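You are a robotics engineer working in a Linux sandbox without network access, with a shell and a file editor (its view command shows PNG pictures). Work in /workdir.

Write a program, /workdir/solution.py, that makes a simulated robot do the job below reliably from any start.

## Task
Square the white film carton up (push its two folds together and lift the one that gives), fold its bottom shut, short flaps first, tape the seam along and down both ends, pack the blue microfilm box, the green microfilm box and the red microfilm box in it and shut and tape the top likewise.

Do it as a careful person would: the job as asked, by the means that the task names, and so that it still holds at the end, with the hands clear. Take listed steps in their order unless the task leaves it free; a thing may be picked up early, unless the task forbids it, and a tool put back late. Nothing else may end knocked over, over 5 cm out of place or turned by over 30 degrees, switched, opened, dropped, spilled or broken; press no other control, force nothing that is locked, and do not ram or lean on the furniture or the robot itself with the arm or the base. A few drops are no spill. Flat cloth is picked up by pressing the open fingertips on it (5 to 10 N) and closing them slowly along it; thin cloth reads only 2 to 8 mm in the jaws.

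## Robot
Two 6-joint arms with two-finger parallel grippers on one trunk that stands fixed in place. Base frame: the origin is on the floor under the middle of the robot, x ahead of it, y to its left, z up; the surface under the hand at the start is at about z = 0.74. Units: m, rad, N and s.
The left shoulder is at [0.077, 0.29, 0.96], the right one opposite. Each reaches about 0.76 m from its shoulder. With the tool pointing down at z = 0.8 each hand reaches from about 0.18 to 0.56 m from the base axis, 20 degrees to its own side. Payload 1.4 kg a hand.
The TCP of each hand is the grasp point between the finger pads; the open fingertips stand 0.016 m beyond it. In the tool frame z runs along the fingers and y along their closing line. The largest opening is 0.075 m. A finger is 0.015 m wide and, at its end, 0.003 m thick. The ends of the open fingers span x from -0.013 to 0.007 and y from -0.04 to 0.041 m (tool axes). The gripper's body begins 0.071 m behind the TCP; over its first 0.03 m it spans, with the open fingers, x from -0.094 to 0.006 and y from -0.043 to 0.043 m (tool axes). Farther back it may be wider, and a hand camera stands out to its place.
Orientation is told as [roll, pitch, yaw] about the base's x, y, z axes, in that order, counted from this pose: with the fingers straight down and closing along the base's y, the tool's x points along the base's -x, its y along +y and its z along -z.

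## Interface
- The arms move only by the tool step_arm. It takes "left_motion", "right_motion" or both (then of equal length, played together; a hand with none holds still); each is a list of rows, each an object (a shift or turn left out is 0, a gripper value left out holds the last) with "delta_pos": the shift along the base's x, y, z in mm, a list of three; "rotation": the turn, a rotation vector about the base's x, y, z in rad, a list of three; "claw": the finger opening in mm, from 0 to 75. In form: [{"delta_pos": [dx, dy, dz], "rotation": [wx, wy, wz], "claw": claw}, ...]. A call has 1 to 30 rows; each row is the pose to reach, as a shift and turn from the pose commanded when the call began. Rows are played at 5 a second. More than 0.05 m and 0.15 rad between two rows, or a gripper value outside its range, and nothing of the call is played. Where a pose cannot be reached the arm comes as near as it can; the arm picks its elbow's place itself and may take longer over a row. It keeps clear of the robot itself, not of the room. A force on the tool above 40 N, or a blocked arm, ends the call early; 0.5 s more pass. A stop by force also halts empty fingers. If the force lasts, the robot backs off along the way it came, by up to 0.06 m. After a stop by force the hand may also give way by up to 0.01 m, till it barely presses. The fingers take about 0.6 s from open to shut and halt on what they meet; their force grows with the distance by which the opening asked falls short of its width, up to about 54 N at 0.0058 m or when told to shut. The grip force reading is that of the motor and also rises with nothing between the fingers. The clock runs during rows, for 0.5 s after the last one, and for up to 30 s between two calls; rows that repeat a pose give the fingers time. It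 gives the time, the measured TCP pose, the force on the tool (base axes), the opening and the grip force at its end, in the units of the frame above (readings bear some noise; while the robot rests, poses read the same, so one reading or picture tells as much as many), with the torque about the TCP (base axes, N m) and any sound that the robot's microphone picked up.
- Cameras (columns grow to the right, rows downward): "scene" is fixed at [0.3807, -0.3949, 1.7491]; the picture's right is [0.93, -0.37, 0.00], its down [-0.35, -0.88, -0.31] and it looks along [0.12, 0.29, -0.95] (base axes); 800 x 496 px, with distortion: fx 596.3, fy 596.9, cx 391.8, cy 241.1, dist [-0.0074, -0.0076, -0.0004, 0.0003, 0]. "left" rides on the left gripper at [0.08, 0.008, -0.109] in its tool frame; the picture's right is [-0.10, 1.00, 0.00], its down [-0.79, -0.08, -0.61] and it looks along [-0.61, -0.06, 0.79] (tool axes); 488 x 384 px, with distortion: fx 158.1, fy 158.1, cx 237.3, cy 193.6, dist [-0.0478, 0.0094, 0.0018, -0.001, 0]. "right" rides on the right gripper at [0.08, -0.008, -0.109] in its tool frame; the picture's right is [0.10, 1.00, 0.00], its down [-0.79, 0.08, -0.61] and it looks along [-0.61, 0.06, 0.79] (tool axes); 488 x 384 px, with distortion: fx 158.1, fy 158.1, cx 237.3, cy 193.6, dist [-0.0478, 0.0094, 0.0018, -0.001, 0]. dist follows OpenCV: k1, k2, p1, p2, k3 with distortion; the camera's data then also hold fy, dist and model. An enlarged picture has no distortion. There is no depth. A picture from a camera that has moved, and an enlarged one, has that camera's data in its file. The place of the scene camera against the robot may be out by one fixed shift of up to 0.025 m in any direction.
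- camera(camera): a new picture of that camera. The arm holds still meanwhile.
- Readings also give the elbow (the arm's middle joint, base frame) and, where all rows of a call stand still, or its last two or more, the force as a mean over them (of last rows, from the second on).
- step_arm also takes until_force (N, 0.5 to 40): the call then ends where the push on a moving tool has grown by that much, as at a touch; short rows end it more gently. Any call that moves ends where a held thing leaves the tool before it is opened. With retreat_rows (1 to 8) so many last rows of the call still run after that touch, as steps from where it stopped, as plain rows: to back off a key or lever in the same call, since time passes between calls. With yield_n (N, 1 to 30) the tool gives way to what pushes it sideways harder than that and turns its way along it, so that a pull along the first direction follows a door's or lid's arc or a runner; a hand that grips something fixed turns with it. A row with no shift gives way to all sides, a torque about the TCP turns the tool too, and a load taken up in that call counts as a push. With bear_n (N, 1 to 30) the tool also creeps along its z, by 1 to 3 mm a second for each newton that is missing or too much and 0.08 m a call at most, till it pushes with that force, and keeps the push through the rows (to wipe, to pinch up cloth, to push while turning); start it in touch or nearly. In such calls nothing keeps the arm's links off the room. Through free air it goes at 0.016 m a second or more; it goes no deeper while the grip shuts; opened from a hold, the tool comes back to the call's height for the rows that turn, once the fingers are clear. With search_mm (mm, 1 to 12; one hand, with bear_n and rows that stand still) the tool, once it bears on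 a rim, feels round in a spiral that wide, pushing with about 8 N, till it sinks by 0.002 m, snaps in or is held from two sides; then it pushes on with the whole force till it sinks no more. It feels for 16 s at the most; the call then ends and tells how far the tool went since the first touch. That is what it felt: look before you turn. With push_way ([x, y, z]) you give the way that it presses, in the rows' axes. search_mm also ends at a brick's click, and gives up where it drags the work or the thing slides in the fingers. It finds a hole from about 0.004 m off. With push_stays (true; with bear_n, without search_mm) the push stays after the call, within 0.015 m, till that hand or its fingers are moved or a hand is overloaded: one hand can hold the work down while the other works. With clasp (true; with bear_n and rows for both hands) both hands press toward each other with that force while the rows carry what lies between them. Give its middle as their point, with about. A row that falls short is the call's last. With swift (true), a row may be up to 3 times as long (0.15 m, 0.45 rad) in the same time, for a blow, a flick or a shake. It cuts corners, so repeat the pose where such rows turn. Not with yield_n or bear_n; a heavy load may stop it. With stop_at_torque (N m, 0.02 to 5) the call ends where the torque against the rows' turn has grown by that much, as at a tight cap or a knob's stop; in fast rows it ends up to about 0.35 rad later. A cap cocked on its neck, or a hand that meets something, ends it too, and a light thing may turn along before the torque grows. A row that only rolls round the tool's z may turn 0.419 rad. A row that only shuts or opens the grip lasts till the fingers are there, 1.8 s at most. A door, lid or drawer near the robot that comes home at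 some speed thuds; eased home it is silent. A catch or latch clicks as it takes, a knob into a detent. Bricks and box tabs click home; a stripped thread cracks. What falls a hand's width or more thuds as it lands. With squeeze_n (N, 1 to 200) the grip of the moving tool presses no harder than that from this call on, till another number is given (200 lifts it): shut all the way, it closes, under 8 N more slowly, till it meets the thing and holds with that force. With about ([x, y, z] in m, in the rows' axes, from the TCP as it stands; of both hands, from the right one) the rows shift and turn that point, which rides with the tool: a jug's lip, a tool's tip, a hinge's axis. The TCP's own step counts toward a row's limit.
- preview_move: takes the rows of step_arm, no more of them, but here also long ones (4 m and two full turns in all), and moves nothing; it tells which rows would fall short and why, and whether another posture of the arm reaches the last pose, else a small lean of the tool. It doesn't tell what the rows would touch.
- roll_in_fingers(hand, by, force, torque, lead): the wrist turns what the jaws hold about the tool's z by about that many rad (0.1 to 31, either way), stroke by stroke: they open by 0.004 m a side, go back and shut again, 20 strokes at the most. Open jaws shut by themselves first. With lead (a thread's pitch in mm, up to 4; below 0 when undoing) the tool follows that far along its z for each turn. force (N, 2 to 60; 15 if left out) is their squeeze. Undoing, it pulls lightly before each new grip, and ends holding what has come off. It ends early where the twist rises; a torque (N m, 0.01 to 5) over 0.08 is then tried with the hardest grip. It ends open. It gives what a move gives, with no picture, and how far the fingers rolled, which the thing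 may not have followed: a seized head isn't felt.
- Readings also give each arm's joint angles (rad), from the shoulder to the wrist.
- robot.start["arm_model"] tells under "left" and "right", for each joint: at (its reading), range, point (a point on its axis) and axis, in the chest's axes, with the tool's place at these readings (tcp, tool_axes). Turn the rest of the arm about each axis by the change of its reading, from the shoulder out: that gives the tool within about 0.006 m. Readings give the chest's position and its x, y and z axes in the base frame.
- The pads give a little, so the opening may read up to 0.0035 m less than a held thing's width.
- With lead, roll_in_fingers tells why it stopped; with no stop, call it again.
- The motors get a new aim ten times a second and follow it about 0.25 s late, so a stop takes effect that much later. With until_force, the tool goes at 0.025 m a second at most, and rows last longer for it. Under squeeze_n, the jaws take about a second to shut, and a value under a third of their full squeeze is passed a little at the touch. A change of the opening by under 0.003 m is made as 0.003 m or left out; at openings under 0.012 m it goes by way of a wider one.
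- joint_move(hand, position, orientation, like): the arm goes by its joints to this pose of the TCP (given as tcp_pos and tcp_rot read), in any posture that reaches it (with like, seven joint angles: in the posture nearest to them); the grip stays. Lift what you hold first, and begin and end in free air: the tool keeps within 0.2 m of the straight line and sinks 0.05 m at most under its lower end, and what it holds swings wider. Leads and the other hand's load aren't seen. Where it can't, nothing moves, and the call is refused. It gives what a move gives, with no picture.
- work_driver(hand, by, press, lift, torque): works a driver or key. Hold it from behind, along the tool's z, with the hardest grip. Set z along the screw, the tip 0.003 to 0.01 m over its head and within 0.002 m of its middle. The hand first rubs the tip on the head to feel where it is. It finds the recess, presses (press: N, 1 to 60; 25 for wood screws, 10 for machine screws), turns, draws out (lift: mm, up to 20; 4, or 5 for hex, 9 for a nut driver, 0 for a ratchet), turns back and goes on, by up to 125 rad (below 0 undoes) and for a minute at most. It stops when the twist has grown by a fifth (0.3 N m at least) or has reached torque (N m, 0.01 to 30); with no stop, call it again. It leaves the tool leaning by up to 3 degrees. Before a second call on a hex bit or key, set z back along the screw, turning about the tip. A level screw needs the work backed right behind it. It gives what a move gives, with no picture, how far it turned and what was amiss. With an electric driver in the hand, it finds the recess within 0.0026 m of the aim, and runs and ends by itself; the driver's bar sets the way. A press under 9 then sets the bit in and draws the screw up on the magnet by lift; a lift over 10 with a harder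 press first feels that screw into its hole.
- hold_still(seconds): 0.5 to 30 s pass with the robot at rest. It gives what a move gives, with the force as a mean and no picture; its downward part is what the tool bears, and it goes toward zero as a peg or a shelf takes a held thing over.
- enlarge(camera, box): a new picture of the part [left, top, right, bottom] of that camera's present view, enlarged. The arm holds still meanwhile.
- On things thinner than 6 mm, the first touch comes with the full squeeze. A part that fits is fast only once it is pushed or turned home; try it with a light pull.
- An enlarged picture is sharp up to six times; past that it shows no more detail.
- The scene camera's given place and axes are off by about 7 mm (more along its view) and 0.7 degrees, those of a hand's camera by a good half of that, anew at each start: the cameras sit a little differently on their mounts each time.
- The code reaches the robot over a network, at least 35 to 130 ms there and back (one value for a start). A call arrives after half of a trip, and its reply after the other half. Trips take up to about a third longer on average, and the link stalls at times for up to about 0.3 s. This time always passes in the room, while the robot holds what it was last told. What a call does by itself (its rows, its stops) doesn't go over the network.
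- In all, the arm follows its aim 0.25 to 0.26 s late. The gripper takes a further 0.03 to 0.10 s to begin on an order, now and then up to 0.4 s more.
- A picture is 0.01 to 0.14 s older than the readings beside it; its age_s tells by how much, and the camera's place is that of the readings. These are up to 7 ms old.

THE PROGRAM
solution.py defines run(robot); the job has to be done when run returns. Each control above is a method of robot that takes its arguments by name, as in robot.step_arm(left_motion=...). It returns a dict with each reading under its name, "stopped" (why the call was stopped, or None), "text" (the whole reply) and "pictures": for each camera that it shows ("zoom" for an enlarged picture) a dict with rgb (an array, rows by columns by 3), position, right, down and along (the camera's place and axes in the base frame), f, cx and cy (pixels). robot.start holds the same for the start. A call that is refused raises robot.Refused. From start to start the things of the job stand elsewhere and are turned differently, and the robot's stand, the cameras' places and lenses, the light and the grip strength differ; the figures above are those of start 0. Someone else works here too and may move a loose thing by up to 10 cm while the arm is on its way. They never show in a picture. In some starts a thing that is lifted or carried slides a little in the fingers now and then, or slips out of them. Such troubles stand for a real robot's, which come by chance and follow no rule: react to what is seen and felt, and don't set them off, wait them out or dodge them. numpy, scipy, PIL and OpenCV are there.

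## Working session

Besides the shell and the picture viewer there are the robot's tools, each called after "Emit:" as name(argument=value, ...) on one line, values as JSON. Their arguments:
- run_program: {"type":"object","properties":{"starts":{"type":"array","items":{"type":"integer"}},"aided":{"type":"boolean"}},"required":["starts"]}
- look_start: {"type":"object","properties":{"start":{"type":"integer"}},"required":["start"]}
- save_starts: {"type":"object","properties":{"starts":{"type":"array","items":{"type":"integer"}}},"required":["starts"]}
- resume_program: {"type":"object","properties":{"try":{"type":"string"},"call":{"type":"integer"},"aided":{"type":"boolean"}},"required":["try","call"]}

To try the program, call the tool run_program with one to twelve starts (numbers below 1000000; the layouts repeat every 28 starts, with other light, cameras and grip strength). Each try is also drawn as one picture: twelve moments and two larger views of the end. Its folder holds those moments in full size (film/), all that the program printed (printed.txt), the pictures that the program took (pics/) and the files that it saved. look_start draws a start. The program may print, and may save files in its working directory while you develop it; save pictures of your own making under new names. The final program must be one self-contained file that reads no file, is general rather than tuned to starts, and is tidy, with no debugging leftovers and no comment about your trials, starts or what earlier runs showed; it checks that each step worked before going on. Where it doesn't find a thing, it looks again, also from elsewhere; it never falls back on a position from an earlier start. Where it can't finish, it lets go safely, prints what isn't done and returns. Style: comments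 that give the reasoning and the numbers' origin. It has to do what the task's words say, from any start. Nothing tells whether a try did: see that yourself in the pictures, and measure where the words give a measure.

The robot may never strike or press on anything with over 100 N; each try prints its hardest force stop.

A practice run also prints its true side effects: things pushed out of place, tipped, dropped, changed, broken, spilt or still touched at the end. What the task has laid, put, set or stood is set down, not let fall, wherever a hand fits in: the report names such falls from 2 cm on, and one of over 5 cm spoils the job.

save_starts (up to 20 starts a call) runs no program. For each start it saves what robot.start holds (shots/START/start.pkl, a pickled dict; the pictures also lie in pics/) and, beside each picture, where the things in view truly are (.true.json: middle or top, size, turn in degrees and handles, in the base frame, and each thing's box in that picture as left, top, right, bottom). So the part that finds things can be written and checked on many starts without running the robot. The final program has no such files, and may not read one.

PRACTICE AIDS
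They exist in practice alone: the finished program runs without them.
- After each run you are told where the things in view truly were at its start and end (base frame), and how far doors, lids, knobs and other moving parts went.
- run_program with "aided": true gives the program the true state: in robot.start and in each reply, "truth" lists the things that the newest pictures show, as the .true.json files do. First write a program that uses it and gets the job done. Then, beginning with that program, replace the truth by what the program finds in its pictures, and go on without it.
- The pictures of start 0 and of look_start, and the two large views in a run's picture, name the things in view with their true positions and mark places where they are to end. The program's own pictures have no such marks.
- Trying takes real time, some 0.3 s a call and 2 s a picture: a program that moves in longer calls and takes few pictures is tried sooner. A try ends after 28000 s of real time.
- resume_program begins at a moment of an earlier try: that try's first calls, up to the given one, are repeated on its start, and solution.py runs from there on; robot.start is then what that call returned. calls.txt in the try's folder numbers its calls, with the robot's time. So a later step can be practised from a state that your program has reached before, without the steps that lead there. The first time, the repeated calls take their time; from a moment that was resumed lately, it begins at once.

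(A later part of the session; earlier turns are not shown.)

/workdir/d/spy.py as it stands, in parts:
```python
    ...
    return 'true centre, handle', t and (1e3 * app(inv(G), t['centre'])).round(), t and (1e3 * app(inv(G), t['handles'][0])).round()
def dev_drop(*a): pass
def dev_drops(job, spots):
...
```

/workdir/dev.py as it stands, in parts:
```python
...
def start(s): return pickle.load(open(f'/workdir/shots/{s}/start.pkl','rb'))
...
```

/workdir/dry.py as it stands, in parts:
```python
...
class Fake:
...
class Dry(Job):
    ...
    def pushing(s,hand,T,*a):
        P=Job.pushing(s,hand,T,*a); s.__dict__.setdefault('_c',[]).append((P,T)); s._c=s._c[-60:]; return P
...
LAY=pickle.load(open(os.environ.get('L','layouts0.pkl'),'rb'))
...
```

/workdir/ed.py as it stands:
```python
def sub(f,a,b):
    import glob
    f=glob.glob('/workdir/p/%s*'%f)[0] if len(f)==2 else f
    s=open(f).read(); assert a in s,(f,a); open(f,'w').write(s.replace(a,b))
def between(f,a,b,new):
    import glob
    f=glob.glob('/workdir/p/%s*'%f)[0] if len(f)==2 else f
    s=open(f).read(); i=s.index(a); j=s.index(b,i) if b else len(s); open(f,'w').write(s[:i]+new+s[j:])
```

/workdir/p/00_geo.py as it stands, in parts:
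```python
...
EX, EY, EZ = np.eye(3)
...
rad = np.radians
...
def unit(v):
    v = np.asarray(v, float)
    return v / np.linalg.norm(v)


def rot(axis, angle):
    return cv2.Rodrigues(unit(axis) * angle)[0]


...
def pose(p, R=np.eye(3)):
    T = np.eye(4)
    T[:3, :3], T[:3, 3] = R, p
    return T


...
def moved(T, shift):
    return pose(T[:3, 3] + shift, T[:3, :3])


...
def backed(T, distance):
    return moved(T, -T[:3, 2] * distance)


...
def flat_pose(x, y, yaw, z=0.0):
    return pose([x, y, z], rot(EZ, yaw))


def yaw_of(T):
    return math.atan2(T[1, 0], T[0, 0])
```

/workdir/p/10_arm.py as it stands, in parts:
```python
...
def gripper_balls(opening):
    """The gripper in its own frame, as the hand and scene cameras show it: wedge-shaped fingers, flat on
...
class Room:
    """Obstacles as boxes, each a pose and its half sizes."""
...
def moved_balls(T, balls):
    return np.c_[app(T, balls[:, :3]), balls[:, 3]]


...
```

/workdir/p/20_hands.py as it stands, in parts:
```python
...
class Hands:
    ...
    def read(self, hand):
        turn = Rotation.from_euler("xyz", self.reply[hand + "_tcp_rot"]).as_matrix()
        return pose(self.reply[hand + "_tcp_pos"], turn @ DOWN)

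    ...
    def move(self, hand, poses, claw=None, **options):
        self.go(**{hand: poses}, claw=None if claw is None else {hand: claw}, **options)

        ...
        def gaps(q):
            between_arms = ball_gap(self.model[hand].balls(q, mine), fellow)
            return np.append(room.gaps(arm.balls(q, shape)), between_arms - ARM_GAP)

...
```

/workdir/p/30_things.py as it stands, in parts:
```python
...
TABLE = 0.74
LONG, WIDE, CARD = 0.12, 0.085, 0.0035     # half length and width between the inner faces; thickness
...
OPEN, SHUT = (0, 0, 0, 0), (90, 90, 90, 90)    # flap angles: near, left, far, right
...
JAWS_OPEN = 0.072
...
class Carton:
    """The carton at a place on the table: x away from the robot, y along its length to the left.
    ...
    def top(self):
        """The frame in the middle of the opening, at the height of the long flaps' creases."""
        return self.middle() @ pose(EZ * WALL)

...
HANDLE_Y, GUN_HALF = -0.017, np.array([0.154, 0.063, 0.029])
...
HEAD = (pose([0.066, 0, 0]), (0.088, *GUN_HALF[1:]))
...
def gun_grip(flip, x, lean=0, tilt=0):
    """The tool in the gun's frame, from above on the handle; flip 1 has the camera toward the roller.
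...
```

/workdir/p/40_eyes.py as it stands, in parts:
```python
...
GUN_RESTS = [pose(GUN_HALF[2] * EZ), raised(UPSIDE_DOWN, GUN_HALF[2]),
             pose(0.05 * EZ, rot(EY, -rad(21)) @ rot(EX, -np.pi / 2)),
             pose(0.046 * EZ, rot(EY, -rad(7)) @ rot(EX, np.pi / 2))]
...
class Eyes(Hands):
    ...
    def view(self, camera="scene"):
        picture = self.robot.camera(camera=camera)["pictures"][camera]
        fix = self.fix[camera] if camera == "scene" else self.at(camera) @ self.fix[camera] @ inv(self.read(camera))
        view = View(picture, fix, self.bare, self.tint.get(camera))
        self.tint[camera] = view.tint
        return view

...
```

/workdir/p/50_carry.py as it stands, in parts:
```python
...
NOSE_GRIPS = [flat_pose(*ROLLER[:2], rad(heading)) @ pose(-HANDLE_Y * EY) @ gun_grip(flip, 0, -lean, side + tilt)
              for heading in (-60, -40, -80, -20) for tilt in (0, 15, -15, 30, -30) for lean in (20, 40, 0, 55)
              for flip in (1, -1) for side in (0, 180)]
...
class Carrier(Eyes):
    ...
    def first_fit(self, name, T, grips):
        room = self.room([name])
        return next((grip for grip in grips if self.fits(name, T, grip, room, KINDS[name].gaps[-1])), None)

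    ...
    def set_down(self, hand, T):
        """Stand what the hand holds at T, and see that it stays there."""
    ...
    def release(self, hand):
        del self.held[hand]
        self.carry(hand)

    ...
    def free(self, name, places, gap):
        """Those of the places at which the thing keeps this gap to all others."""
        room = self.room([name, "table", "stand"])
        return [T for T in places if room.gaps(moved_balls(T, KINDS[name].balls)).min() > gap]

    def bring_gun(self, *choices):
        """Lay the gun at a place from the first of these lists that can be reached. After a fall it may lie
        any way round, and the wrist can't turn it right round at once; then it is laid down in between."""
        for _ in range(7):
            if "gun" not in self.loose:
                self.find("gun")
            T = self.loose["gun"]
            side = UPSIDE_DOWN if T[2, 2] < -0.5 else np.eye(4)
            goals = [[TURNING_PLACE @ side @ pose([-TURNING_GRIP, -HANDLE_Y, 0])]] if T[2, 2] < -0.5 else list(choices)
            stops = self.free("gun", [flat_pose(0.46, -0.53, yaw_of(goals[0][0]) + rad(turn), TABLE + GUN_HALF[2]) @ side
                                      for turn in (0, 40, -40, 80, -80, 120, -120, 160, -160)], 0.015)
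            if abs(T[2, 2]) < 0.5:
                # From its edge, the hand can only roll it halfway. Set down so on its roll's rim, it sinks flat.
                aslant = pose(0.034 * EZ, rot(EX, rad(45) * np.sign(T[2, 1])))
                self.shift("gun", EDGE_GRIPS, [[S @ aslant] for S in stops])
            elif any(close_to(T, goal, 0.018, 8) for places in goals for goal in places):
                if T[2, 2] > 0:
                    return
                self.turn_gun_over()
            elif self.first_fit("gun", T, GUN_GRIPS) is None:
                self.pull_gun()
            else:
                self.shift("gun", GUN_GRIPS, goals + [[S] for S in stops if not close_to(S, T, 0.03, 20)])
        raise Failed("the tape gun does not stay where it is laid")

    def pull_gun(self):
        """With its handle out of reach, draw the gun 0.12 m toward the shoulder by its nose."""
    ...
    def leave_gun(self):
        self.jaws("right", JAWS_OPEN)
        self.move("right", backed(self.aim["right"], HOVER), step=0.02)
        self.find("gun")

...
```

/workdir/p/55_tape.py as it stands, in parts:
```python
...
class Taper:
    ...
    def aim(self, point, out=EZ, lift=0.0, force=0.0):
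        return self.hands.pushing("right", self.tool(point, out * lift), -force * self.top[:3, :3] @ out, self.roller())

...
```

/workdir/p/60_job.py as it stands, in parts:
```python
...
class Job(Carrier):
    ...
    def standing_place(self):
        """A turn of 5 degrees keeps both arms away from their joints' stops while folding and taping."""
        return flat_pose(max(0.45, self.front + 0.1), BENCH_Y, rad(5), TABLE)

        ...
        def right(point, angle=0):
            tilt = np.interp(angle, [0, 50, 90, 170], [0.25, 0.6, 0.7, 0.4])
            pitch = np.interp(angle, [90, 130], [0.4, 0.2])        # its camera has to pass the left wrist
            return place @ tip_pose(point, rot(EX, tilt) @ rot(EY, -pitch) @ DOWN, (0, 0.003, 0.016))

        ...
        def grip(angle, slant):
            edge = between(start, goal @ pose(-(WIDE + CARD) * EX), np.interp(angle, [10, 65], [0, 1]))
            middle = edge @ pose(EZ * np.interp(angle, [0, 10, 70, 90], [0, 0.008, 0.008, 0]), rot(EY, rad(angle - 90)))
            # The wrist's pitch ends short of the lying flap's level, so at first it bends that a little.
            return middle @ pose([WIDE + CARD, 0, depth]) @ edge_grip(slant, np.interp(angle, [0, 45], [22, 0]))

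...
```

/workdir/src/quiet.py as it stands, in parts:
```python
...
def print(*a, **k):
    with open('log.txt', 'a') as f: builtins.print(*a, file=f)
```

Emit:
resume_program(try="107_start165", call=326, aided=true)

```text
start 165: the program ran to its end; ended at 1343 s after 412 calls; force stops 0; side effects: film carton is still touched; picture: runs/115_start165/film.png
truly, at the start (base frame, m): white film carton middle [0.483, -0.153, 0.742], turned -76.0 degrees; blue microfilm box middle [0.495, 0.072, 0.789], turned -171.0 degrees; white film carton inside top [0.433, -0.165, 0.828], turned -76.0 degrees; green microfilm box middle [0.48, 0.194, 0.789], turned 109.0 degrees; red microfilm box middle [0.694, 0.037, 0.789], turned -100.0 degrees; white film carton left bottom flap middle [0.38, -0.142, 0.749], turned to 0.0 degrees (shut 90.0, open 0.0); white film carton front bottom flap middle [0.385, -0.177, 0.742], turned to 0.0 degrees (shut 90.0, open 0.0); white film carton left wall middle [0.475, -0.119, 0.749], turned to 2.0 degrees (shut 90.0, open 0.0); white film carton back bottom flap middle [0.426, -0.342, 0.752], turned to 0.0 degrees (shut 90.0, open 0.0); white film carton back wall middle [0.524, -0.318, 0.752], turned to 178.0 degrees (shut 90.0, open 0.0); white film carton left top flap middle [0.569, -0.095, 0.749], turned to 0.0 degrees (shut 90.0, open 0.0); white film carton front top flap middle [0.582, -0.128, 0.742], turned to 0.0 degrees (shut 90.0, open 0.0); white film carton back top flap middle [0.622, -0.293, 0.752], turned to 0.0 degrees (shut 90.0, open 0.0)
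truly, at the end (base frame, m): white film carton middle [0.195, 0.044, 0.863], turned -106.0 degrees; blue microfilm box middle [0.407, 0.351, 0.789], turned -91.0 degrees; white film carton inside top [0.268, 0.019, 0.929], turned -106.0 degrees; green microfilm box middle [0.322, 0.353, 0.789], turned 90.0 degrees; red microfilm box middle [0.486, 0.355, 0.789], turned -89.0 degrees; white film carton left wall middle [0.311, 0.134, 0.884], turned to 88.8 degrees (shut 90.0, open 0.0); white film carton left bottom flap middle [0.289, 0.093, 0.936], turned to 89.8 degrees (shut 90.0, open 0.0); white film carton left top flap middle [0.329, 0.134, 0.789], turned to 0.4 degrees (shut 90.0, open 0.0); white film carton front bottom flap middle [0.226, 0.031, 0.928], turned to 90.0 degrees (shut 90.0, open 0.0); white film carton back bottom flap middle [0.307, 0.003, 0.943], turned to 90.0 degrees (shut 90.0, open 0.0); white film carton back wall middle [0.358, -0.009, 0.893], turned to 91.2 degrees (shut 90.0, open 0.0); white film carton front top flap middle [0.214, 0.044, 0.764], turned to 0.1 degrees (shut 90.0, open 0.0)
truly, parts that move: white film carton left bottom flap turns from 90 (shut) to 0 (open) degrees: 0 at the start, 0 to 90 on the way, 89.8 at the end; white film carton front bottom flap turns from 90 (shut) to 0 (open) degrees: 0 at the start, 0 to 90.3 on the way, 90 at the end; white film carton left wall turns from 90 (shut) to 0 (open) degrees: 2 at the start, 2 to 88.8 on the way, 88.8 at the end; white film carton back bottom flap turns from 90 (shut) to 0 (open) degrees: 0 at the start, 0 to 90.3 on the way, 90 at the end; white film carton back wall turns from 90 (shut) to 0 (open) degrees: 178 at the start, 91.2 to 178 on the way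, 91.2 at the end; white film carton left top flap turns from 90 (shut) to 0 (open) degrees: 0 at the start, 0 to 0.4 on the way, 0.4 at the end; white film carton front top flap turns from 90 (shut) to 0 (open) degrees: 0 at the start, -0.1 to 0.3 on the way, 0.1 at the end; white film carton back top flap turns from 90 (shut) to 0 (open) degrees: 0 at the start, 0 to 1.6 on the way, 1 at the end
0 True
Trouble with park: the right arm does not get where it should.
1 True
2 True
3 True
4 True
Trouble with park: the tape gun is not to be seen.
Trouble with park: the tape gun is not to be seen.
Trouble with park: the tape gun is not to be seen.
Trouble with park: the tape gun is not to be seen.
Trouble with park: the tape gun is not to be seen.
5 False
ok t=1343
```

```bash
cd /workdir && cut -c1-250 $(ls -d runs/* | tail -1)/log.txt | sed 's/ bab=.*| G/ G/' | grep -v "rest .* \[ *-\?0\.[0-2]" | head -120
```

```text
== drop 0 (-0.03, 0.03, 15) t=666
      rest [0. 0. 1.] [0.81 0.88] 33281 [ 0.36  -0.672  0.565]
    take gun [ 0.36  -0.671  0.534] [ 0.36  -0.672  0.565]
    width 0.0218
      683.5 heard: rip, snap
    carton [ 0.468 -0.129  0.047] 90.0 True 0.94 0.01
    DROPPED C [0.388, -0.13, 0.884] yaw -87.0 tilt 90 G [0.481, -0.154, 0.987] 85 TILT 90
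      rest [0. 0. 1.] [0.56 0.51] 4560 [ 0.478 -0.143  1.235]
      rest [ 0.  0. -1.] [0.69 0.24] 313 [ 0.446 -0.12   1.831]
      rest [ 0.4 -0.9  0. ] [0.9  0.55] 6350 [ 0.471 -0.155  1.425]
      rest [0.1 1.  0. ] [0.8 0.5] 6184 [ 0.463 -0.151  1.581]
    take gun [ 0.471 -0.155  1.425] False
      rest [0. 0. 1.] [0.56 0.51] 4548 [ 0.479 -0.144  1.225]
      rest [ 0.  0. -1.] [0.69 0.19] 279 [ 0.445 -0.125  1.846]
      rest [ 0.4 -0.9  0. ] [0.9  0.58] 6357 [ 0.471 -0.152  1.438]
      rest [0.1 1.  0. ] [0.8  0.48] 6143 [ 0.463 -0.152  1.581]
    take gun [ 0.471 -0.152  1.438] False
    width 0.0369
    landed 0.0 [-0.9, -0.6, 0.8]
    set gun [ 0.46  -0.53  -0.175] False
      rest [ 0.4 -0.9  0. ] [ 0.52 -0.02] 1814 [ 0.479 -0.426  1.953]
      rest [0. 0. 1.] [0.8  0.91] 6904 [ 0.46  -0.533 -0.423]
      rest [ 0.4 -0.9  0. ] [0.77 0.79] 5428 [ 0.459 -0.521 -0.153]
      rest [0.1 1.  0. ] [0.88 0.17] 2576 [ 0.495 -0.543  2.296]
      rest [0. 0. 1.] [0.79 0.94] 10030 [ 0.459 -0.53  -0.423]
    take gun [ 0.46  -0.533 -0.423] [ 0.459 -0.53  -0.423]
    width 0.0218
    landed 0.0 [-2.8, 3.3, 3.6]
      rest [0. 0. 1.] [0.68 0.88] 8932 [ 0.361 -0.67   0.524]
    set gun [ 0.36  -0.67   0.524] [ 0.361 -0.67   0.524]
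    RESULT True C [0.388, -0.13, 0.884] yaw -87.0 tilt 90 G [0.373, -0.671, 0.769] 30
== drop 1 (-0.19, -0.03, -20) t=747
      rest [0. 0. 1.] [0.81 0.88] 32575 [ 0.36  -0.67   0.535]
    take gun [ 0.36  -0.67   0.524] [ 0.36  -0.67   0.535]
    width 0.0218
      769.5 heard: thud
    carton [ 0.468 -0.129  0.047] 90.0 True 1.0 0.0
    DROPPED C [0.388, -0.13, 0.884] yaw -87.0 tilt 90 G [0.486, -0.535, 0.767] 118 TILT 176
      rest [0. 0. 1.] [0.   0.19] 570 [ 0.533 -0.59  -1.178]
      rest [ 0.  0. -1.] [0.   0.19] 570 [ 0.502 -0.603 -1.178]
      rest [ 0.4 -0.9  0. ] [0.  0.1] 392 [ 0.497 -0.606 -1.338]
      rest [0.1 1.  0. ] [0.   0.11] 396 [ 0.498 -0.611 -1.338]
      rest [0. 0. 1.] [0.42 0.26] 1861 [ 0.473 -0.531  1.691]
      rest [ 0.  0. -1.] [0.93 0.36] 5024 [ 0.475 -0.536  2.036]
      rest [ 0.4 -0.9  0. ] [0.53 0.31] 1648 [ 0.478 -0.512  1.761]
      rest [0.1 1.  0. ] [0.54 0.28] 1263 [ 0.481 -0.508  1.751]
      rest [0. 0. 1.] [0. 0.] 4 [ 0.364 -0.663 -2.516]
      rest [ 0.  0. -1.] [0. 0.] 0 [ 0.419 -0.24   1.963]
      rest [ 0.4 -0.9  0. ] [0. 0.] 0 [ 0.446 -0.239  1.571]
      rest [0.1 1.  0. ] [0. 0.] 4 [ 0.362 -0.665 -2.516]
      rest [ 0.  0. -1.] [0.91 0.47] 4652 [ 0.476 -0.538  2.036]
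      rest [ 0.  0. -1.] [0.41 0.35] 16709 [ 0.475 -0.533  2.026]
    take gun [ 0.476 -0.538  2.036] [ 0.475 -0.533  2.026]
    width 0.0218
    landed 0.0 [-4.4, 1.0, 0.7]
      rest [ 0.  0. -1.] [0.42 0.34] 21231 [ 0.447 -0.423  2.685]
    set gun [ 0.444 -0.422  2.705] [ 0.447 -0.423  2.685]
      rest [ 0.  0. -1.] [0.4  0.38] 12857 [ 0.446 -0.421  2.666]
    take gun [ 0.444 -0.422  2.705] [ 0.446 -0.421  2.666]
    width 0.0218
      833.3 right hand out of reach, approached as far as the arm can: row 1 (row 1: the arm can't take that pose from this posture; short by 0.0 m and 0.07 rad)
    TROUBLE park the right arm does not get where it should
    carton [ 0.468 -0.129  0.047] 90.0 True 1.0 0.0
      rest [0. 0. 1.] [-0.    0.16] 590 [ 0.629 -0.411 -0.555]
      rest [0. 0. 1.] [0. 0.] 0 [ 0.554 -0.325  0.233]
      rest [ 0.  0. -1.] [0.   0.01] 32 [ 0.392 -0.686 -1.963]
      rest [ 0.4 -0.9  0. ] [0. 0.] 0 [ 0.401 -0.279  2.283]
      rest [0. 0. 1.] [0.83 0.96] 7562 [ 0.581 -0.494 -0.483]
      rest [ 0.  0. -1.] [-0.86  0.62] -348 [ 0.654 -0.627 -1.298]
      rest [ 0.4 -0.9  0. ] [0.75 0.58] 3227 [ 0.575 -0.499 -0.393]
      rest [0.1 1.  0. ] [0.71 0.65] 3829 [ 0.574 -0.501 -0.393]
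      rest [0. 0. 1.] [0.69 0.93] 9096 [ 0.581 -0.492 -0.483]
    take gun [ 0.581 -0.494 -0.483] [ 0.581 -0.492 -0.483]
    width 0.0218
    landed 0.0 [0.0, -0.7, 3.0]
      rest [0. 0. 1.] [0.7  0.89] 8934 [ 0.359 -0.673  0.524]
    set gun [ 0.36  -0.67   0.524] [ 0.359 -0.673  0.524]
    RESULT True C [0.388, -0.13, 0.884] yaw -87.0 tilt 90 G [0.371, -0.672, 0.769] 31
== drop 2 (-0.356, 0.066, 88, 60) t=870
      rest [0. 0. 1.] [0.8  0.88] 32820 [ 0.359 -0.672  0.555]
    take gun [ 0.36  -0.67   0.524] [ 0.359 -0.672  0.555]
    width 0.0218
      895.9 heard: thud, thud
    carton [ 0.486 -0.099  0.292] 90.0 True 1.0 0.0
    DROPPED C [0.41, -0.12, 0.884] yaw -73.0 tilt 90 G [0.788, -0.455, 0.769] -114
      rest [ 0.  0. -1.] [0.   0.59] 1958 [ 0.773 -0.464 -1.681]
      rest [0. 0. 1.] [0. 0.] 582 [ 0.444 -0.292  2.123]
      rest [ 0.  0. -1.] [0. 0.] 574 [ 0.485 -0.27   2.043]
      rest [ 0.4 -0.9  0. ] [0. 0.] 1244 [ 0.57  -0.305  1.338]
      rest [0.1 1.  0. ] [0. 0.] 1152 [ 0.544 -0.306  1.571]
      rest [0. 0. 1.] [0.9  0.05] 6300 [ 0.776 -0.465 -2.023]
      rest [ 0.  0. -1.] [0.   0.54] 2704 [ 0.762 -0.379  1.953]
      rest [ 0.4 -0.9  0. ] [0.66 0.22] 3251 [ 0.745 -0.499  2.789]
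      rest [0.1 1.  0. ] [0.52 0.09] 3859 [ 0.75  -0.455 -2.063]
      rest [ 0.  0. -1.] [0. 0.] 274 [ 0.429 -0.219  2.356]
      rest [ 0.4 -0.9  0. ] [0. 0.] 438 [ 0.414 -0.252  2.476]
      rest [0.1 1.  0. ] [-0.  0.] 1508 [ 0.484 -0.256 -1.408]
      rest [0. 0. 1.] [0.88 0.49] 5536 [ 0.772 -0.461 -1.996]
      rest [ 0.  0. -1.] [0.   0.56] 2550 [ 0.836 -0.314  1.168]
      rest [ 0.4 -0.9  0. ] [0.   0.54] 2608 [ 0.786 -0.285  1.571]
      rest [0.1 1.  0. ] [0.45 0.62] 4194 [ 0.757 -0.455 -2.143]
      rest [0. 0. 1.] [0.4  0.63] 2707 [ 0.779 -0.459 -2.011]
    take gun [ 0.772 -0.461 -1.996] [ 0.779 -0.459 -2.011]
      rest [0. 0. 1.] [0.32 0.76] 2139 [ 0.782 -0.458 -1.983]
    take gun [ 0.778 -0.459 -2.009] [ 0.782 -0.458 -1.983]
    width 0.0211
      rest [ 0.  0. -1.] [0.   0.06] 260 [ 0.697 -0.143  1.138]
      rest [0.1 1.  0. ] [0.   0.01] 20 [ 0.67  -0.484 -1.025]
      rest [0. 0. 1.] [0. 0.] 518 [ 0.47  -0.287  1.571]
      rest [ 0.  0. -1.] [0. 0.] 518 [ 0.504 -0.287  1.571]
      rest [ 0.4 -0.9  0. ] [0. 0.] 1388 [ 0.479 -0.297  1.741]
      rest [0.1 1.  0. ] [0. 0.] 1528 [ 0.553 -0.307  1.178]
      rest [0. 0. 1.] [0.87 0.02] 6760 [ 0.668 -0.441 -2.266]
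      rest [ 0.  0. -1.] [0.   0.53] 2788 [ 0.688 -0.364  1.571]
      rest [ 0.4 -0.9  0. ] [0.   0.55] 2730 [ 0.638 -0.371  1.873]
      rest [0.1 1.  0. ] [0.74 0.03] 4050 [ 0.642 -0.438 -2.276]
      rest [0. 0. 1.] [0. 0.] 0 [ 0.54  -0.257  0.233]
      rest [ 0.  0. -1.] [0. 0.] 286 [ 0.392 -0.214  2.366]
      rest [ 0.4 -0.9  0. ] [0. 0.] 530 [ 0.563 -0.217  0.945]
      rest [0.1 1.  0. ] [0.   0.01] 550 [ 0.608 -0.257  0.553]
```

```bash
cd /workdir && cut -c1-250 runs/115*/log.txt | sed 's/ bab=.*| G/ G/' | grep -v "rest " | sed -n '/== drop 2/,$p' | head -90
```

```text
== drop 2 (-0.356, 0.066, 88, 60) t=870
    take gun [ 0.36  -0.67   0.524] [ 0.359 -0.672  0.555]
    width 0.0218
      895.9 heard: thud, thud
    carton [ 0.486 -0.099  0.292] 90.0 True 1.0 0.0
    DROPPED C [0.41, -0.12, 0.884] yaw -73.0 tilt 90 G [0.788, -0.455, 0.769] -114
    take gun [ 0.772 -0.461 -1.996] [ 0.779 -0.459 -2.011]
    take gun [ 0.778 -0.459 -2.009] [ 0.782 -0.458 -1.983]
    width 0.0211
    take gun [ 0.664 -0.437 -2.233] [ 0.668 -0.437 -2.213]
    width 0.0218
    landed 0.0 [4.5, -4.9, 2.0]
    set gun [ 0.36  -0.67   0.524] [ 0.352 -0.677  0.574]
    RESULT True C [0.41, -0.12, 0.884] yaw -73.0 tilt 90 G [0.365, -0.678, 0.769] 31
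== drop 3 (-0.2, -0.02, -10) t=977
    take gun [ 0.36  -0.67   0.524] [ 0.353 -0.678  0.573]
    width 0.0218
      992.2 heard: thud
    carton [ 0.486 -0.099  0.292] 90.0 True 1.0 0.0
    DROPPED C [0.41, -0.12, 0.884] yaw -73.0 tilt 90 G [0.51, -0.514, 0.767] 109 TILT 174
    take gun [ 0.497 -0.516  1.886] [ 0.497 -0.516  1.863]
    width 0.0218
    landed 0.0 [0.2, 0.4, -0.1]
    set gun [ 0.444 -0.422  2.705] [ 0.444 -0.426  2.673]
    take gun [ 0.444 -0.422  2.705] [ 0.442 -0.426  2.666]
    width 0.0218
    take gun [ 0.575 -0.497 -0.465] [ 0.574 -0.497 -0.465]
    width 0.0218
    landed 0.0 [1.3, -1.6, 4.9]
    set gun [ 0.36  -0.67   0.524] [ 0.36  -0.672  0.524]
    RESULT True C [0.41, -0.12, 0.884] yaw -73.0 tilt 90 G [0.373, -0.673, 0.769] 30
== drop 4 (0.02, 0.04, 45) t=1083
    take gun [ 0.36  -0.67   0.524] [ 0.36  -0.673  0.535]
    width 0.0218
      1118.4 heard: thud
    carton [ 0.479 -0.065  0.302] 90.0 True 1.0 0.0
    DROPPED C [0.402, -0.086, 0.884] yaw -72.0 tilt 90 G [0.527, -0.463, 0.769] -29
    take gun [ 0.518 -0.468 -0.513] [ 0.518 -0.466 -0.513]
    width 0.0218
    landed 0.0 [-1.8, 3.1, 5.0]
    set gun [ 0.36  -0.67   0.524] [ 0.359 -0.672  0.524]
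    RESULT True C [0.402, -0.086, 0.884] yaw -72.0 tilt 90 G [0.372, -0.672, 0.769] 30
== drop 5 (-0.3, 0.06, 88, 55) t=1140
    take gun [ 0.36  -0.67   0.524] [ 0.359 -0.672  0.545]
    width 0.0218
      1165.9 heard: thud
    carton [ 0.479 -0.051  0.362] 90.0 True 0.77 0.11
    DROPPED C [0.403, -0.078, 0.884] yaw -69.0 tilt 90 G [0.637, -0.168, 0.767] -92 TILT 176
    take gun [ 0.624 -0.171 -1.598] False
    take gun [ 0.625 -0.172 -1.588] False
    width 0.014
    TROUBLE park the tape gun is not to be seen
    carton [ 0.381 -0.025 -0.023] 90.0 True 0.43 0.12
    take gun [ 0.508 -0.155 -1.491] [ 0.511 -0.153 -1.471]
    take gun [ 0.51  -0.153 -1.473] [ 0.511 -0.154 -1.463]
    width 0.0
    take gun [ 0.511 -0.154 -1.464] [ 0.497 -0.142 -1.498]
    width 0.0
    take gun [ 0.498 -0.143 -1.495] [ 0.487 -0.132 -1.543]
    width 0.0244
    TROUBLE park the tape gun is not to be seen
    carton [ 0.309 -0.012  0.072] 90.0 True 0.32 0.16
    TROUBLE park the tape gun is not to be seen
    carton [ 0.309 -0.014  0.072] 90.0 True 0.32 0.18
    TROUBLE park the tape gun is not to be seen
    carton [ 0.309 -0.014  0.072] 90.0 True 0.32 0.18
    TROUBLE park the tape gun is not to be seen
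    RESULT False C [0.195, 0.044, 0.863] yaw -106.0 tilt 80 G [0.388, -0.133, 0.767] -96 TILT 176
```

View /workdir/runs/115_start165/film.png

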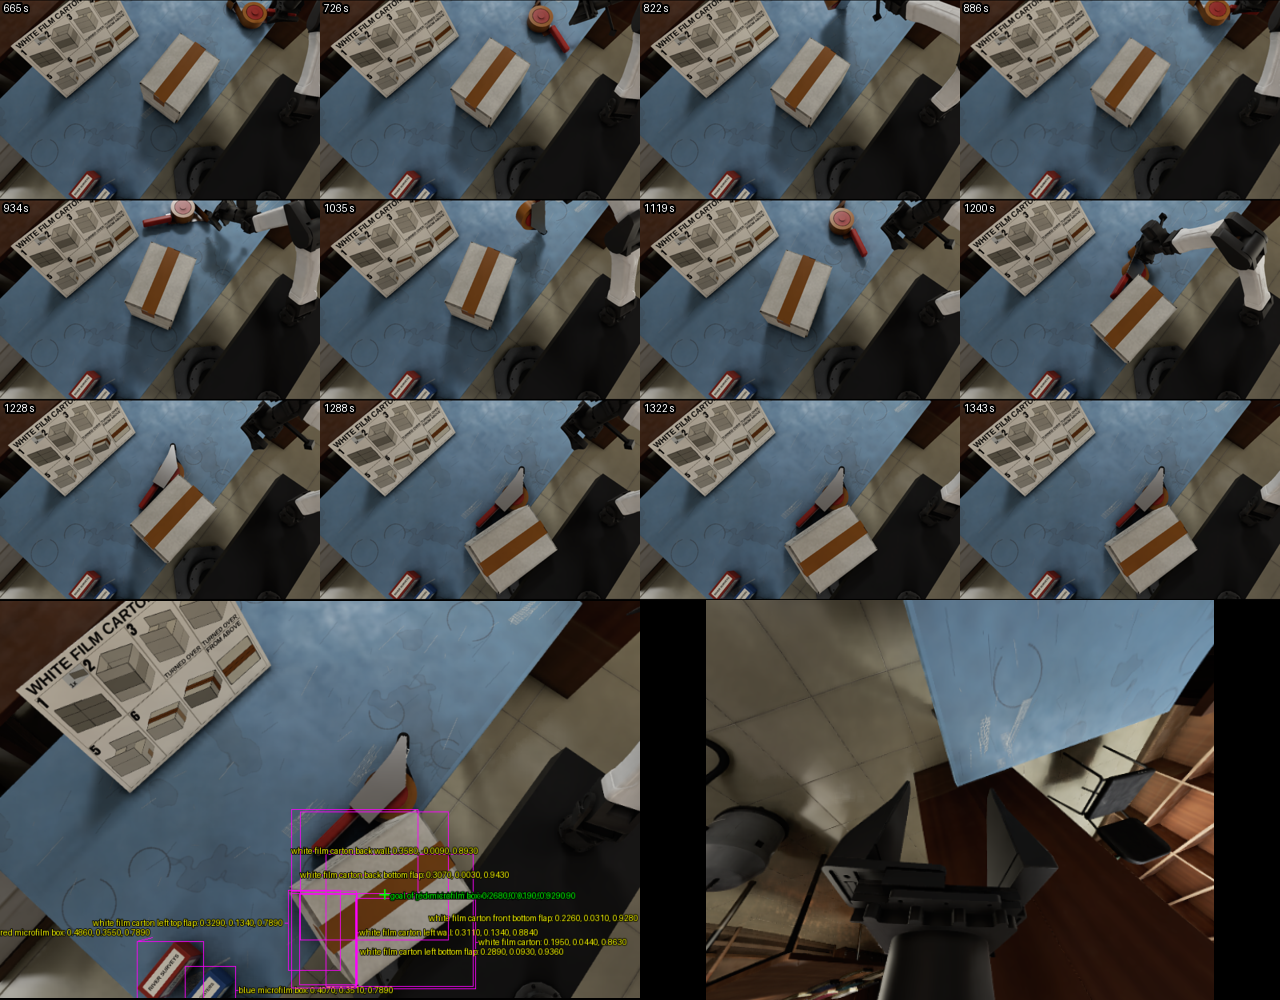

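```bash
cd /workdir && python3 - <<'E'
from ed import *
between('50','    def pull_gun','        self.view(); self.view("right")  #D\n        self.leave_gun()','''    def pull_gun(self):
        """With its handle out of reach, draw the gun 0.12 m by its nose: toward the shoulder or, if the
        carton is in that way, more to the right."""
        self.grip("gun", lambda T: self.first_fit("gun", T, NOSE_GRIPS), thinner=0.012)
        tool, T = self.aim["right"], self.held["right"][2]
        self.release("right")                  # the table goes on bearing it
        nearer = unit((self.arm["right"].point[0] - tool[:3, 3]) * [1, 1, 0])
        way = next((way for way in (nearer, unit(nearer - EY)) if self.free("gun", [moved(T, 0.12 * way)], 0.01)), -EY)
        self.move("right", self.pushing("right", moved(tool, 0.12 * way), EZ), step=0.01, rest=2)
''')
between('60','        way = [(wall + 0.03, lid + 0.025, 88)','        self.set_down("right", park)','''        self.move("right", [gun.aim((wall + 0.03, lid + 0.025, 88)),
                            gun.aim((-wall - 0.22, lid + 0.05, 88, 60), -EX, 0.06)], step=0.025)
''')
E
RES="107_start165 7;107_start169 13" OPT="{'retry':1,'until':-1,'pre':'dev_drops(job,[(-0.05,0.03,15),(-0.19,-0.03,-20),(-0.06,0.03,30),(-0.1,0.035,0),(0.17,-0.03,92),(0.1,0.03,80)])'}" python3 mk.py
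```

```text
resume 107_start165 call 326 laying the tape gun aside 666.1 666.1
resume 107_start169 call 556 putting the tape gun back 1161.2 1161.2
```

Emit:
resume_program(try="107_start169", call=556, aided=true)

```text
start 169: the program ran to its end; ended at 1495 s after 197 calls; force stops 0; side effects: film tape gun on the floor; picture: runs/116_start169/film.png
truly, at the start (base frame, m): white film carton middle [0.516, -0.161, 0.742], turned -87.0 degrees; blue microfilm box middle [0.51, 0.204, 0.789], turned 26.0 degrees; white film carton inside top [0.464, -0.163, 0.828], turned -87.0 degrees; green microfilm box middle [0.625, 0.081, 0.789], turned 37.0 degrees; red microfilm box middle [0.638, 0.271, 0.789], turned 75.0 degrees; white film carton left bottom flap middle [0.417, -0.13, 0.749], turned to 0.0 degrees (shut 90.0, open 0.0); white film carton front bottom flap middle [0.414, -0.165, 0.742], turned to 0.0 degrees (shut 90.0, open 0.0); white film carton left wall middle [0.514, -0.126, 0.749], turned to 2.0 degrees (shut 90.0, open 0.0); white film carton back bottom flap middle [0.422, -0.335, 0.752], turned to 0.0 degrees (shut 90.0, open 0.0); white film carton left top flap middle [0.611, -0.121, 0.749], turned to 0.0 degrees (shut 90.0, open 0.0); white film carton back wall middle [0.523, -0.331, 0.752], turned to 178.0 degrees (shut 90.0, open 0.0); white film carton front top flap middle [0.617, -0.156, 0.742], turned to 0.0 degrees (shut 90.0, open 0.0)
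truly, at the end (base frame, m): white film carton middle [0.545, -0.162, 0.8], turned -88.0 degrees; blue microfilm box middle [0.445, -0.229, 0.796], turned -177.0 degrees; white film carton inside top [0.458, -0.164, 0.748], turned -88.0 degrees; green microfilm box middle [0.44, -0.171, 0.792], turned -178.0 degrees; red microfilm box middle [0.442, -0.105, 0.796], turned -177.0 degrees
truly, parts that move: white film carton left bottom flap turns from 90 (shut) to 0 (open) degrees: 0 at the start, 0 to 99 on the way, 89.7 at the end; white film carton front bottom flap turns from 90 (shut) to 0 (open) degrees: 0 at the start, -1.9 to 90.3 on the way, 90 at the end; white film carton left wall turns from 90 (shut) to 0 (open) degrees: 2 at the start, 2 to 132.9 on the way, 88.5 at the end; white film carton back bottom flap turns from 90 (shut) to 0 (open) degrees: 0 at the start, -13.7 to 90.3 on the way, 90 at the end; white film carton left top flap turns from 90 (shut) to 0 (open) degrees: 0 at the start, -0.7 to 93 on the way, 90 at the end; white film carton back wall turns from 90 (shut) to 0 (open) degrees: 178 at the start, 47.1 to 178 on the way, 91.5 at the end; white film carton front top flap turns from 90 (shut) to 0 (open) degrees: 0 at the start, -15.1 to 90.4 on the way, 90.3 at the end; white film carton back top flap turns from 90 (shut) to 0 (open) degrees: 0 at the start, 0 to 90.3 on the way, 90.3 at the end
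0 True
1 True
Trouble with park: the tape gun is not to be seen.
Trouble with park: the tape gun is not to be seen.
Trouble with park: the tape gun is not to be seen.
Trouble with park: the tape gun is not to be seen.
Trouble with park: the tape gun is not to be seen.
2 False
ok t=1493
```

```bash
cd /workdir && cut -c1-250 $(ls -d runs/* | tail -1)/log.txt | sed 's/ bab=.*| G/ G/' | grep -v "rest " | head -100
```

```text
== drop 0 (-0.05, 0.03, 15) t=1161
    take gun [ 0.397 -0.675  0.541] [ 0.397 -0.676  0.561]
    width 0.0217
      1178.3 heard: rip, snap, rip, snap
    carton [ 0.448 -0.166  0.042] 90.0 True 0.9 0.07
    DROPPED C [0.545, -0.168, 0.8] yaw -88.0 tilt 90 G [0.485, -0.095, 0.909] 76 TILT 92
    take gun [ 0.472 -0.089  1.348] False
    take gun [ 0.473 -0.089  1.348] False
    width 0.0338
    landed 0.0 [-4.0, 2.8, 6.3]
    set gun [ 0.46  -0.53  -0.175] False
    take gun [ 0.453 -0.506 -0.043] [ 0.457 -0.504 -0.043]
    width 0.0217
    landed 0.0 [-2.7, 2.5, 2.1]
    set gun [ 0.399 -0.67   0.524] [ 0.398 -0.67   0.524]
    RESULT True C [0.545, -0.168, 0.8] yaw -88.0 tilt 90 G [0.403, -0.676, 0.769] 29
== drop 1 (-0.19, -0.03, -20) t=1248
    take gun [ 0.399 -0.67   0.524] [ 0.399 -0.673  0.533]
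    width 0.0217
    carton [ 0.448 -0.161  0.042] 90.0 True 0.99 0.0
    DROPPED C [0.545, -0.162, 0.8] yaw -88.0 tilt 90 G [0.452, -0.567, 0.789] 88 TILT 90
    take gun [ 0.443 -0.567  1.531] [ 0.448 -0.565  1.531]
    width 0.0394
    take gun [ 0.447 -0.565  1.531] [ 0.447 -0.565  1.531]
    width 0.0394
    take gun [ 0.447 -0.565  1.531] [ 0.446 -0.565  1.531]
    width 0.0379
    landed 0.0 [0.5, 1.7, 7.8]
    set gun [ 0.46  -0.53   2.618] False
    take gun [ 0.467 -0.557  3.089] [ 0.473 -0.556  3.089]
    width 0.0217
    landed 0.0 [-4.8, 5.6, -2.3]
    set gun [ 0.399 -0.67   0.524] [ 0.395 -0.674  0.545]
    RESULT True C [0.545, -0.162, 0.8] yaw -88.0 tilt 90 G [0.4, -0.676, 0.769] 29
== drop 2 (-0.06, 0.03, 30) t=1351
    take gun [ 0.399 -0.67   0.524] [ 0.396 -0.673  0.543]
    width 0.0217
      1368.7 heard: rip
      1377.7 heard: rip, snap, thud
    carton [ 0.448 -0.161  0.042] 90.0 True 0.99 0.0
    DROPPED C [0.545, -0.162, 0.8] yaw -88.0 tilt 90 G [0.434, -0.192, 1.017] -64 TILT 90
    TROUBLE park the tape gun is not to be seen
    carton [ 0.448 -0.161  0.042] 90.0 True 0.99 0.0
    TROUBLE park the tape gun is not to be seen
    carton [ 0.448 -0.161  0.042] 90.0 True 0.99 0.0
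    TROUBLE park the tape gun is not to be seen
    carton [ 0.448 -0.161  0.042] 90.0 True 0.99 0.0
    TROUBLE park the tape gun is not to be seen
    carton [ 0.448 -0.161  0.042] 90.0 True 0.99 0.0
    TROUBLE park the tape gun is not to be seen
    RESULT False C [0.545, -0.162, 0.8] yaw -88.0 tilt 90 G [0.434, -0.192, 1.017] -64 TILT 90
```

```bash
cd /workdir && python3 - <<'E'
from ed import *
between('50','\n# ---------------------------------------------------------------- taking and setting down','# On the roller and','''
# ---------------------------------------------------------------- taking and setting down

def clear_of_head(grips, opening, gap):
    head, balls = Room({"head": HEAD}), gripper_balls(opening)
    return [grip for grip in grips if head.gaps(moved_balls(grip, balls))[0] > gap]


HOVER = 0.065                              # from here the hand's camera shows the whole thing between the fingers
# Grips in the order of preference. Far things are only reached with a leaning or tilted hand.
GUN_GRIPS = clear_of_head([gun_grip(flip, x, lean, side + tilt) for x in (-0.07, -0.055, -0.1, -0.125)
                           for tilt in (0, 10, -10, 20, -20, 30, -30) for lean in (0, 15, -15, 30, -30, 45)
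                           for flip in (-1, 1) for side in (0, 180)], JAWS_OPEN, 0.003)
# The same for a gun on either edge: there the handle is higher or lower, and the plate reaches 18 mm along it.
EDGE_GRIPS = clear_of_head([pose(HANDLE_Y * EY, rot(EX, np.pi / 2)) @ pose(-HANDLE_Y * EY) @ backed(grip, distance)
                            for grip in GUN_GRIPS for distance in (-0.006, 0.009)], 0.03, 0.02)
''')
E
cat > t33.py <<'E'
import sys; __name__='x'
exec(open('dry.py').read())
print(len(GUN_GRIPS),len(EDGE_GRIPS))
n=sorted(LAY)[0]; L=LAY[n]
dice=np.random.default_rng(1)
for lower in (OPEN,SHUT):
 for where in ('lid','right','left','behind'):
  out=[]
  for k in range(24):
    r=Fake(start(n)); j=Dry(r); r.job=j; j.calibrated=True; j.front,j.left_edge=0.28,0.4; j.leaflet=L['leaflet']; j.loose={}
    j.carton=Carton(j.standing_place(),True,upper=SHUT,lower=lower); top=j.carton.top()
    while 1:
        rest=GUN_RESTS[k%4]
        x,y,z={'lid':(dice.uniform(0.39,0.51),dice.uniform(-0.26,-0.06),top[2,3]+CARD),'right':(dice.uniform(0.35,0.62),dice.uniform(-0.65,-0.35),TABLE),'left':(dice.uniform(0.38,0.55),dice.uniform(0.0,0.2),TABLE),'behind':(dice.uniform(0.6,0.66),dice.uniform(-0.3,0.0),TABLE)}[where]
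        T=flat_pose(x,y,dice.uniform(-3.14,3.14) if where in('lid','right') else -1.57+dice.uniform(-0.6,0.6),z)@rest
        if where=='lid' or j.free('gun',[T],0.0): break
    if k%4>1: ok=j.first_fit('gun',T,EDGE_GRIPS) is not None
    else: ok=1 if j.first_fit('gun',T,GUN_GRIPS) is not None else 2*(j.first_fit('gun',T,NOSE_GRIPS) is not None)
    out.append(str(int(ok)))
  print(lower[0],where,*[''.join(out[i::4]) for i in range(4)])
E
OMP_NUM_THREADS=1 python3 t33.py
```

```text
526 648
0 lid 111111 111111 111111 010011
0 right 111111 111111 001111 110111
0 left 102102 010101 000000 110000
0 behind 220202 000200 001000 000000
90 lid 111111 111111 101101 111111
90 right 111111 111111 100100 011101
90 left 221212 110012 000001 100000
90 behind 012101 220010 000100 011000
```

```bash
cd /workdir && sed -i 's/^def dev_drop(\*a): pass$//' d/spy.py dry.py && python3 - <<'E'
import pickle
print(sorted(pickle.load(open('layouts0.pkl','rb'))))
E
(Q=1 OMP_NUM_THREADS=1 timeout 560 python3 dry.py $(seq -s, 0 2 27) > dry_a.txt 2>&1 &) ; Q=1 OMP_NUM_THREADS=1 timeout 560 python3 dry.py $(seq -s, 1 2 27) > dry_b.txt 2>&1; sleep 20; grep -h "FAIL\|Error" dry_a.txt dry_b.txt | cut -c1-200; wc -l dry_a.txt dry_b.txt; grep -h " taping" dry_a.txt | head -8 | cut -c1-200
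```

```text
[0, 1, 2, 3, 4, 5, 6, 7, 8, 9, 10, 11, 12, 13, 14, 15, 16, 17, 18, 19, 20, 21, 22, 23, 24, 25, 26, 27]
   73 dry_a.txt
   75 dry_b.txt
  148 total
```

```bash
cd /workdir && tail -5 dry_a.txt | cut -c1-200; cut -d' ' -f2 dry_a.txt dry_b.txt | sort | uniq -c; awk 'length>120{print FILENAME": "FNR": "length}' p/*.py | while read l; do f=${l%%:*}; n=$(echo $l | cut -d: -f2); sed -n "${n// /}p" $f | grep -q '#D$' || echo $l; done; OPT="{'retry':1}" python3 mk.py
```

```text
26 4 standing it bottom up t=220 cpu=1.1 (10, 4) (21, 4) arms 173 {'l:carton': 4} 
26 5 folding the bottom shu t=342 cpu=2.6 (14, 4) (10, 4) arms 45 {'l:carton': -9, 'r:carton': -17} 
26 8 laying the carton on i t=533 cpu=0.9 (9, 5) (9, 5) arms 218 {'r:carton': -22} 
26 10 packing the boxes t=657 cpu=2.3 (12, 4) (99, None) arms 318 {'l:carton': -1} 
26 11 folding the top shut t=801 cpu=2.7 (8, 4) (14, 4) arms 45 {'l:carton': -5, 'r:carton': -17} 
      3 0
     28 10
     28 11
      4 3
     28 4
     28 5
     28 8
      1 9
p/50_carry.py: 174: 121
```

```bash
cd /workdir && python3 - <<'E'
from ed import *
sub('50','''            stops = self.free("gun", [flat_pose(0.46, -0.53, yaw_of(goals[0][0]) + rad(turn), TABLE + GUN_HALF[2]) @ side
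                                      for turn in (0, 40, -40, 80, -80, 120, -120, 160, -160)], 0.015)
''','''            yaws = yaw_of(goals[0][0]) + rad([0, 40, -40, 80, -80, 120, -120, 160, -160])
            stops = self.free("gun", [flat_pose(0.46, -0.53, yaw, TABLE + GUN_HALF[2]) @ side for yaw in yaws], 0.015)
''')
E
OPT="{'retry':1}" python3 mk.py
```

```text
(no output)
```

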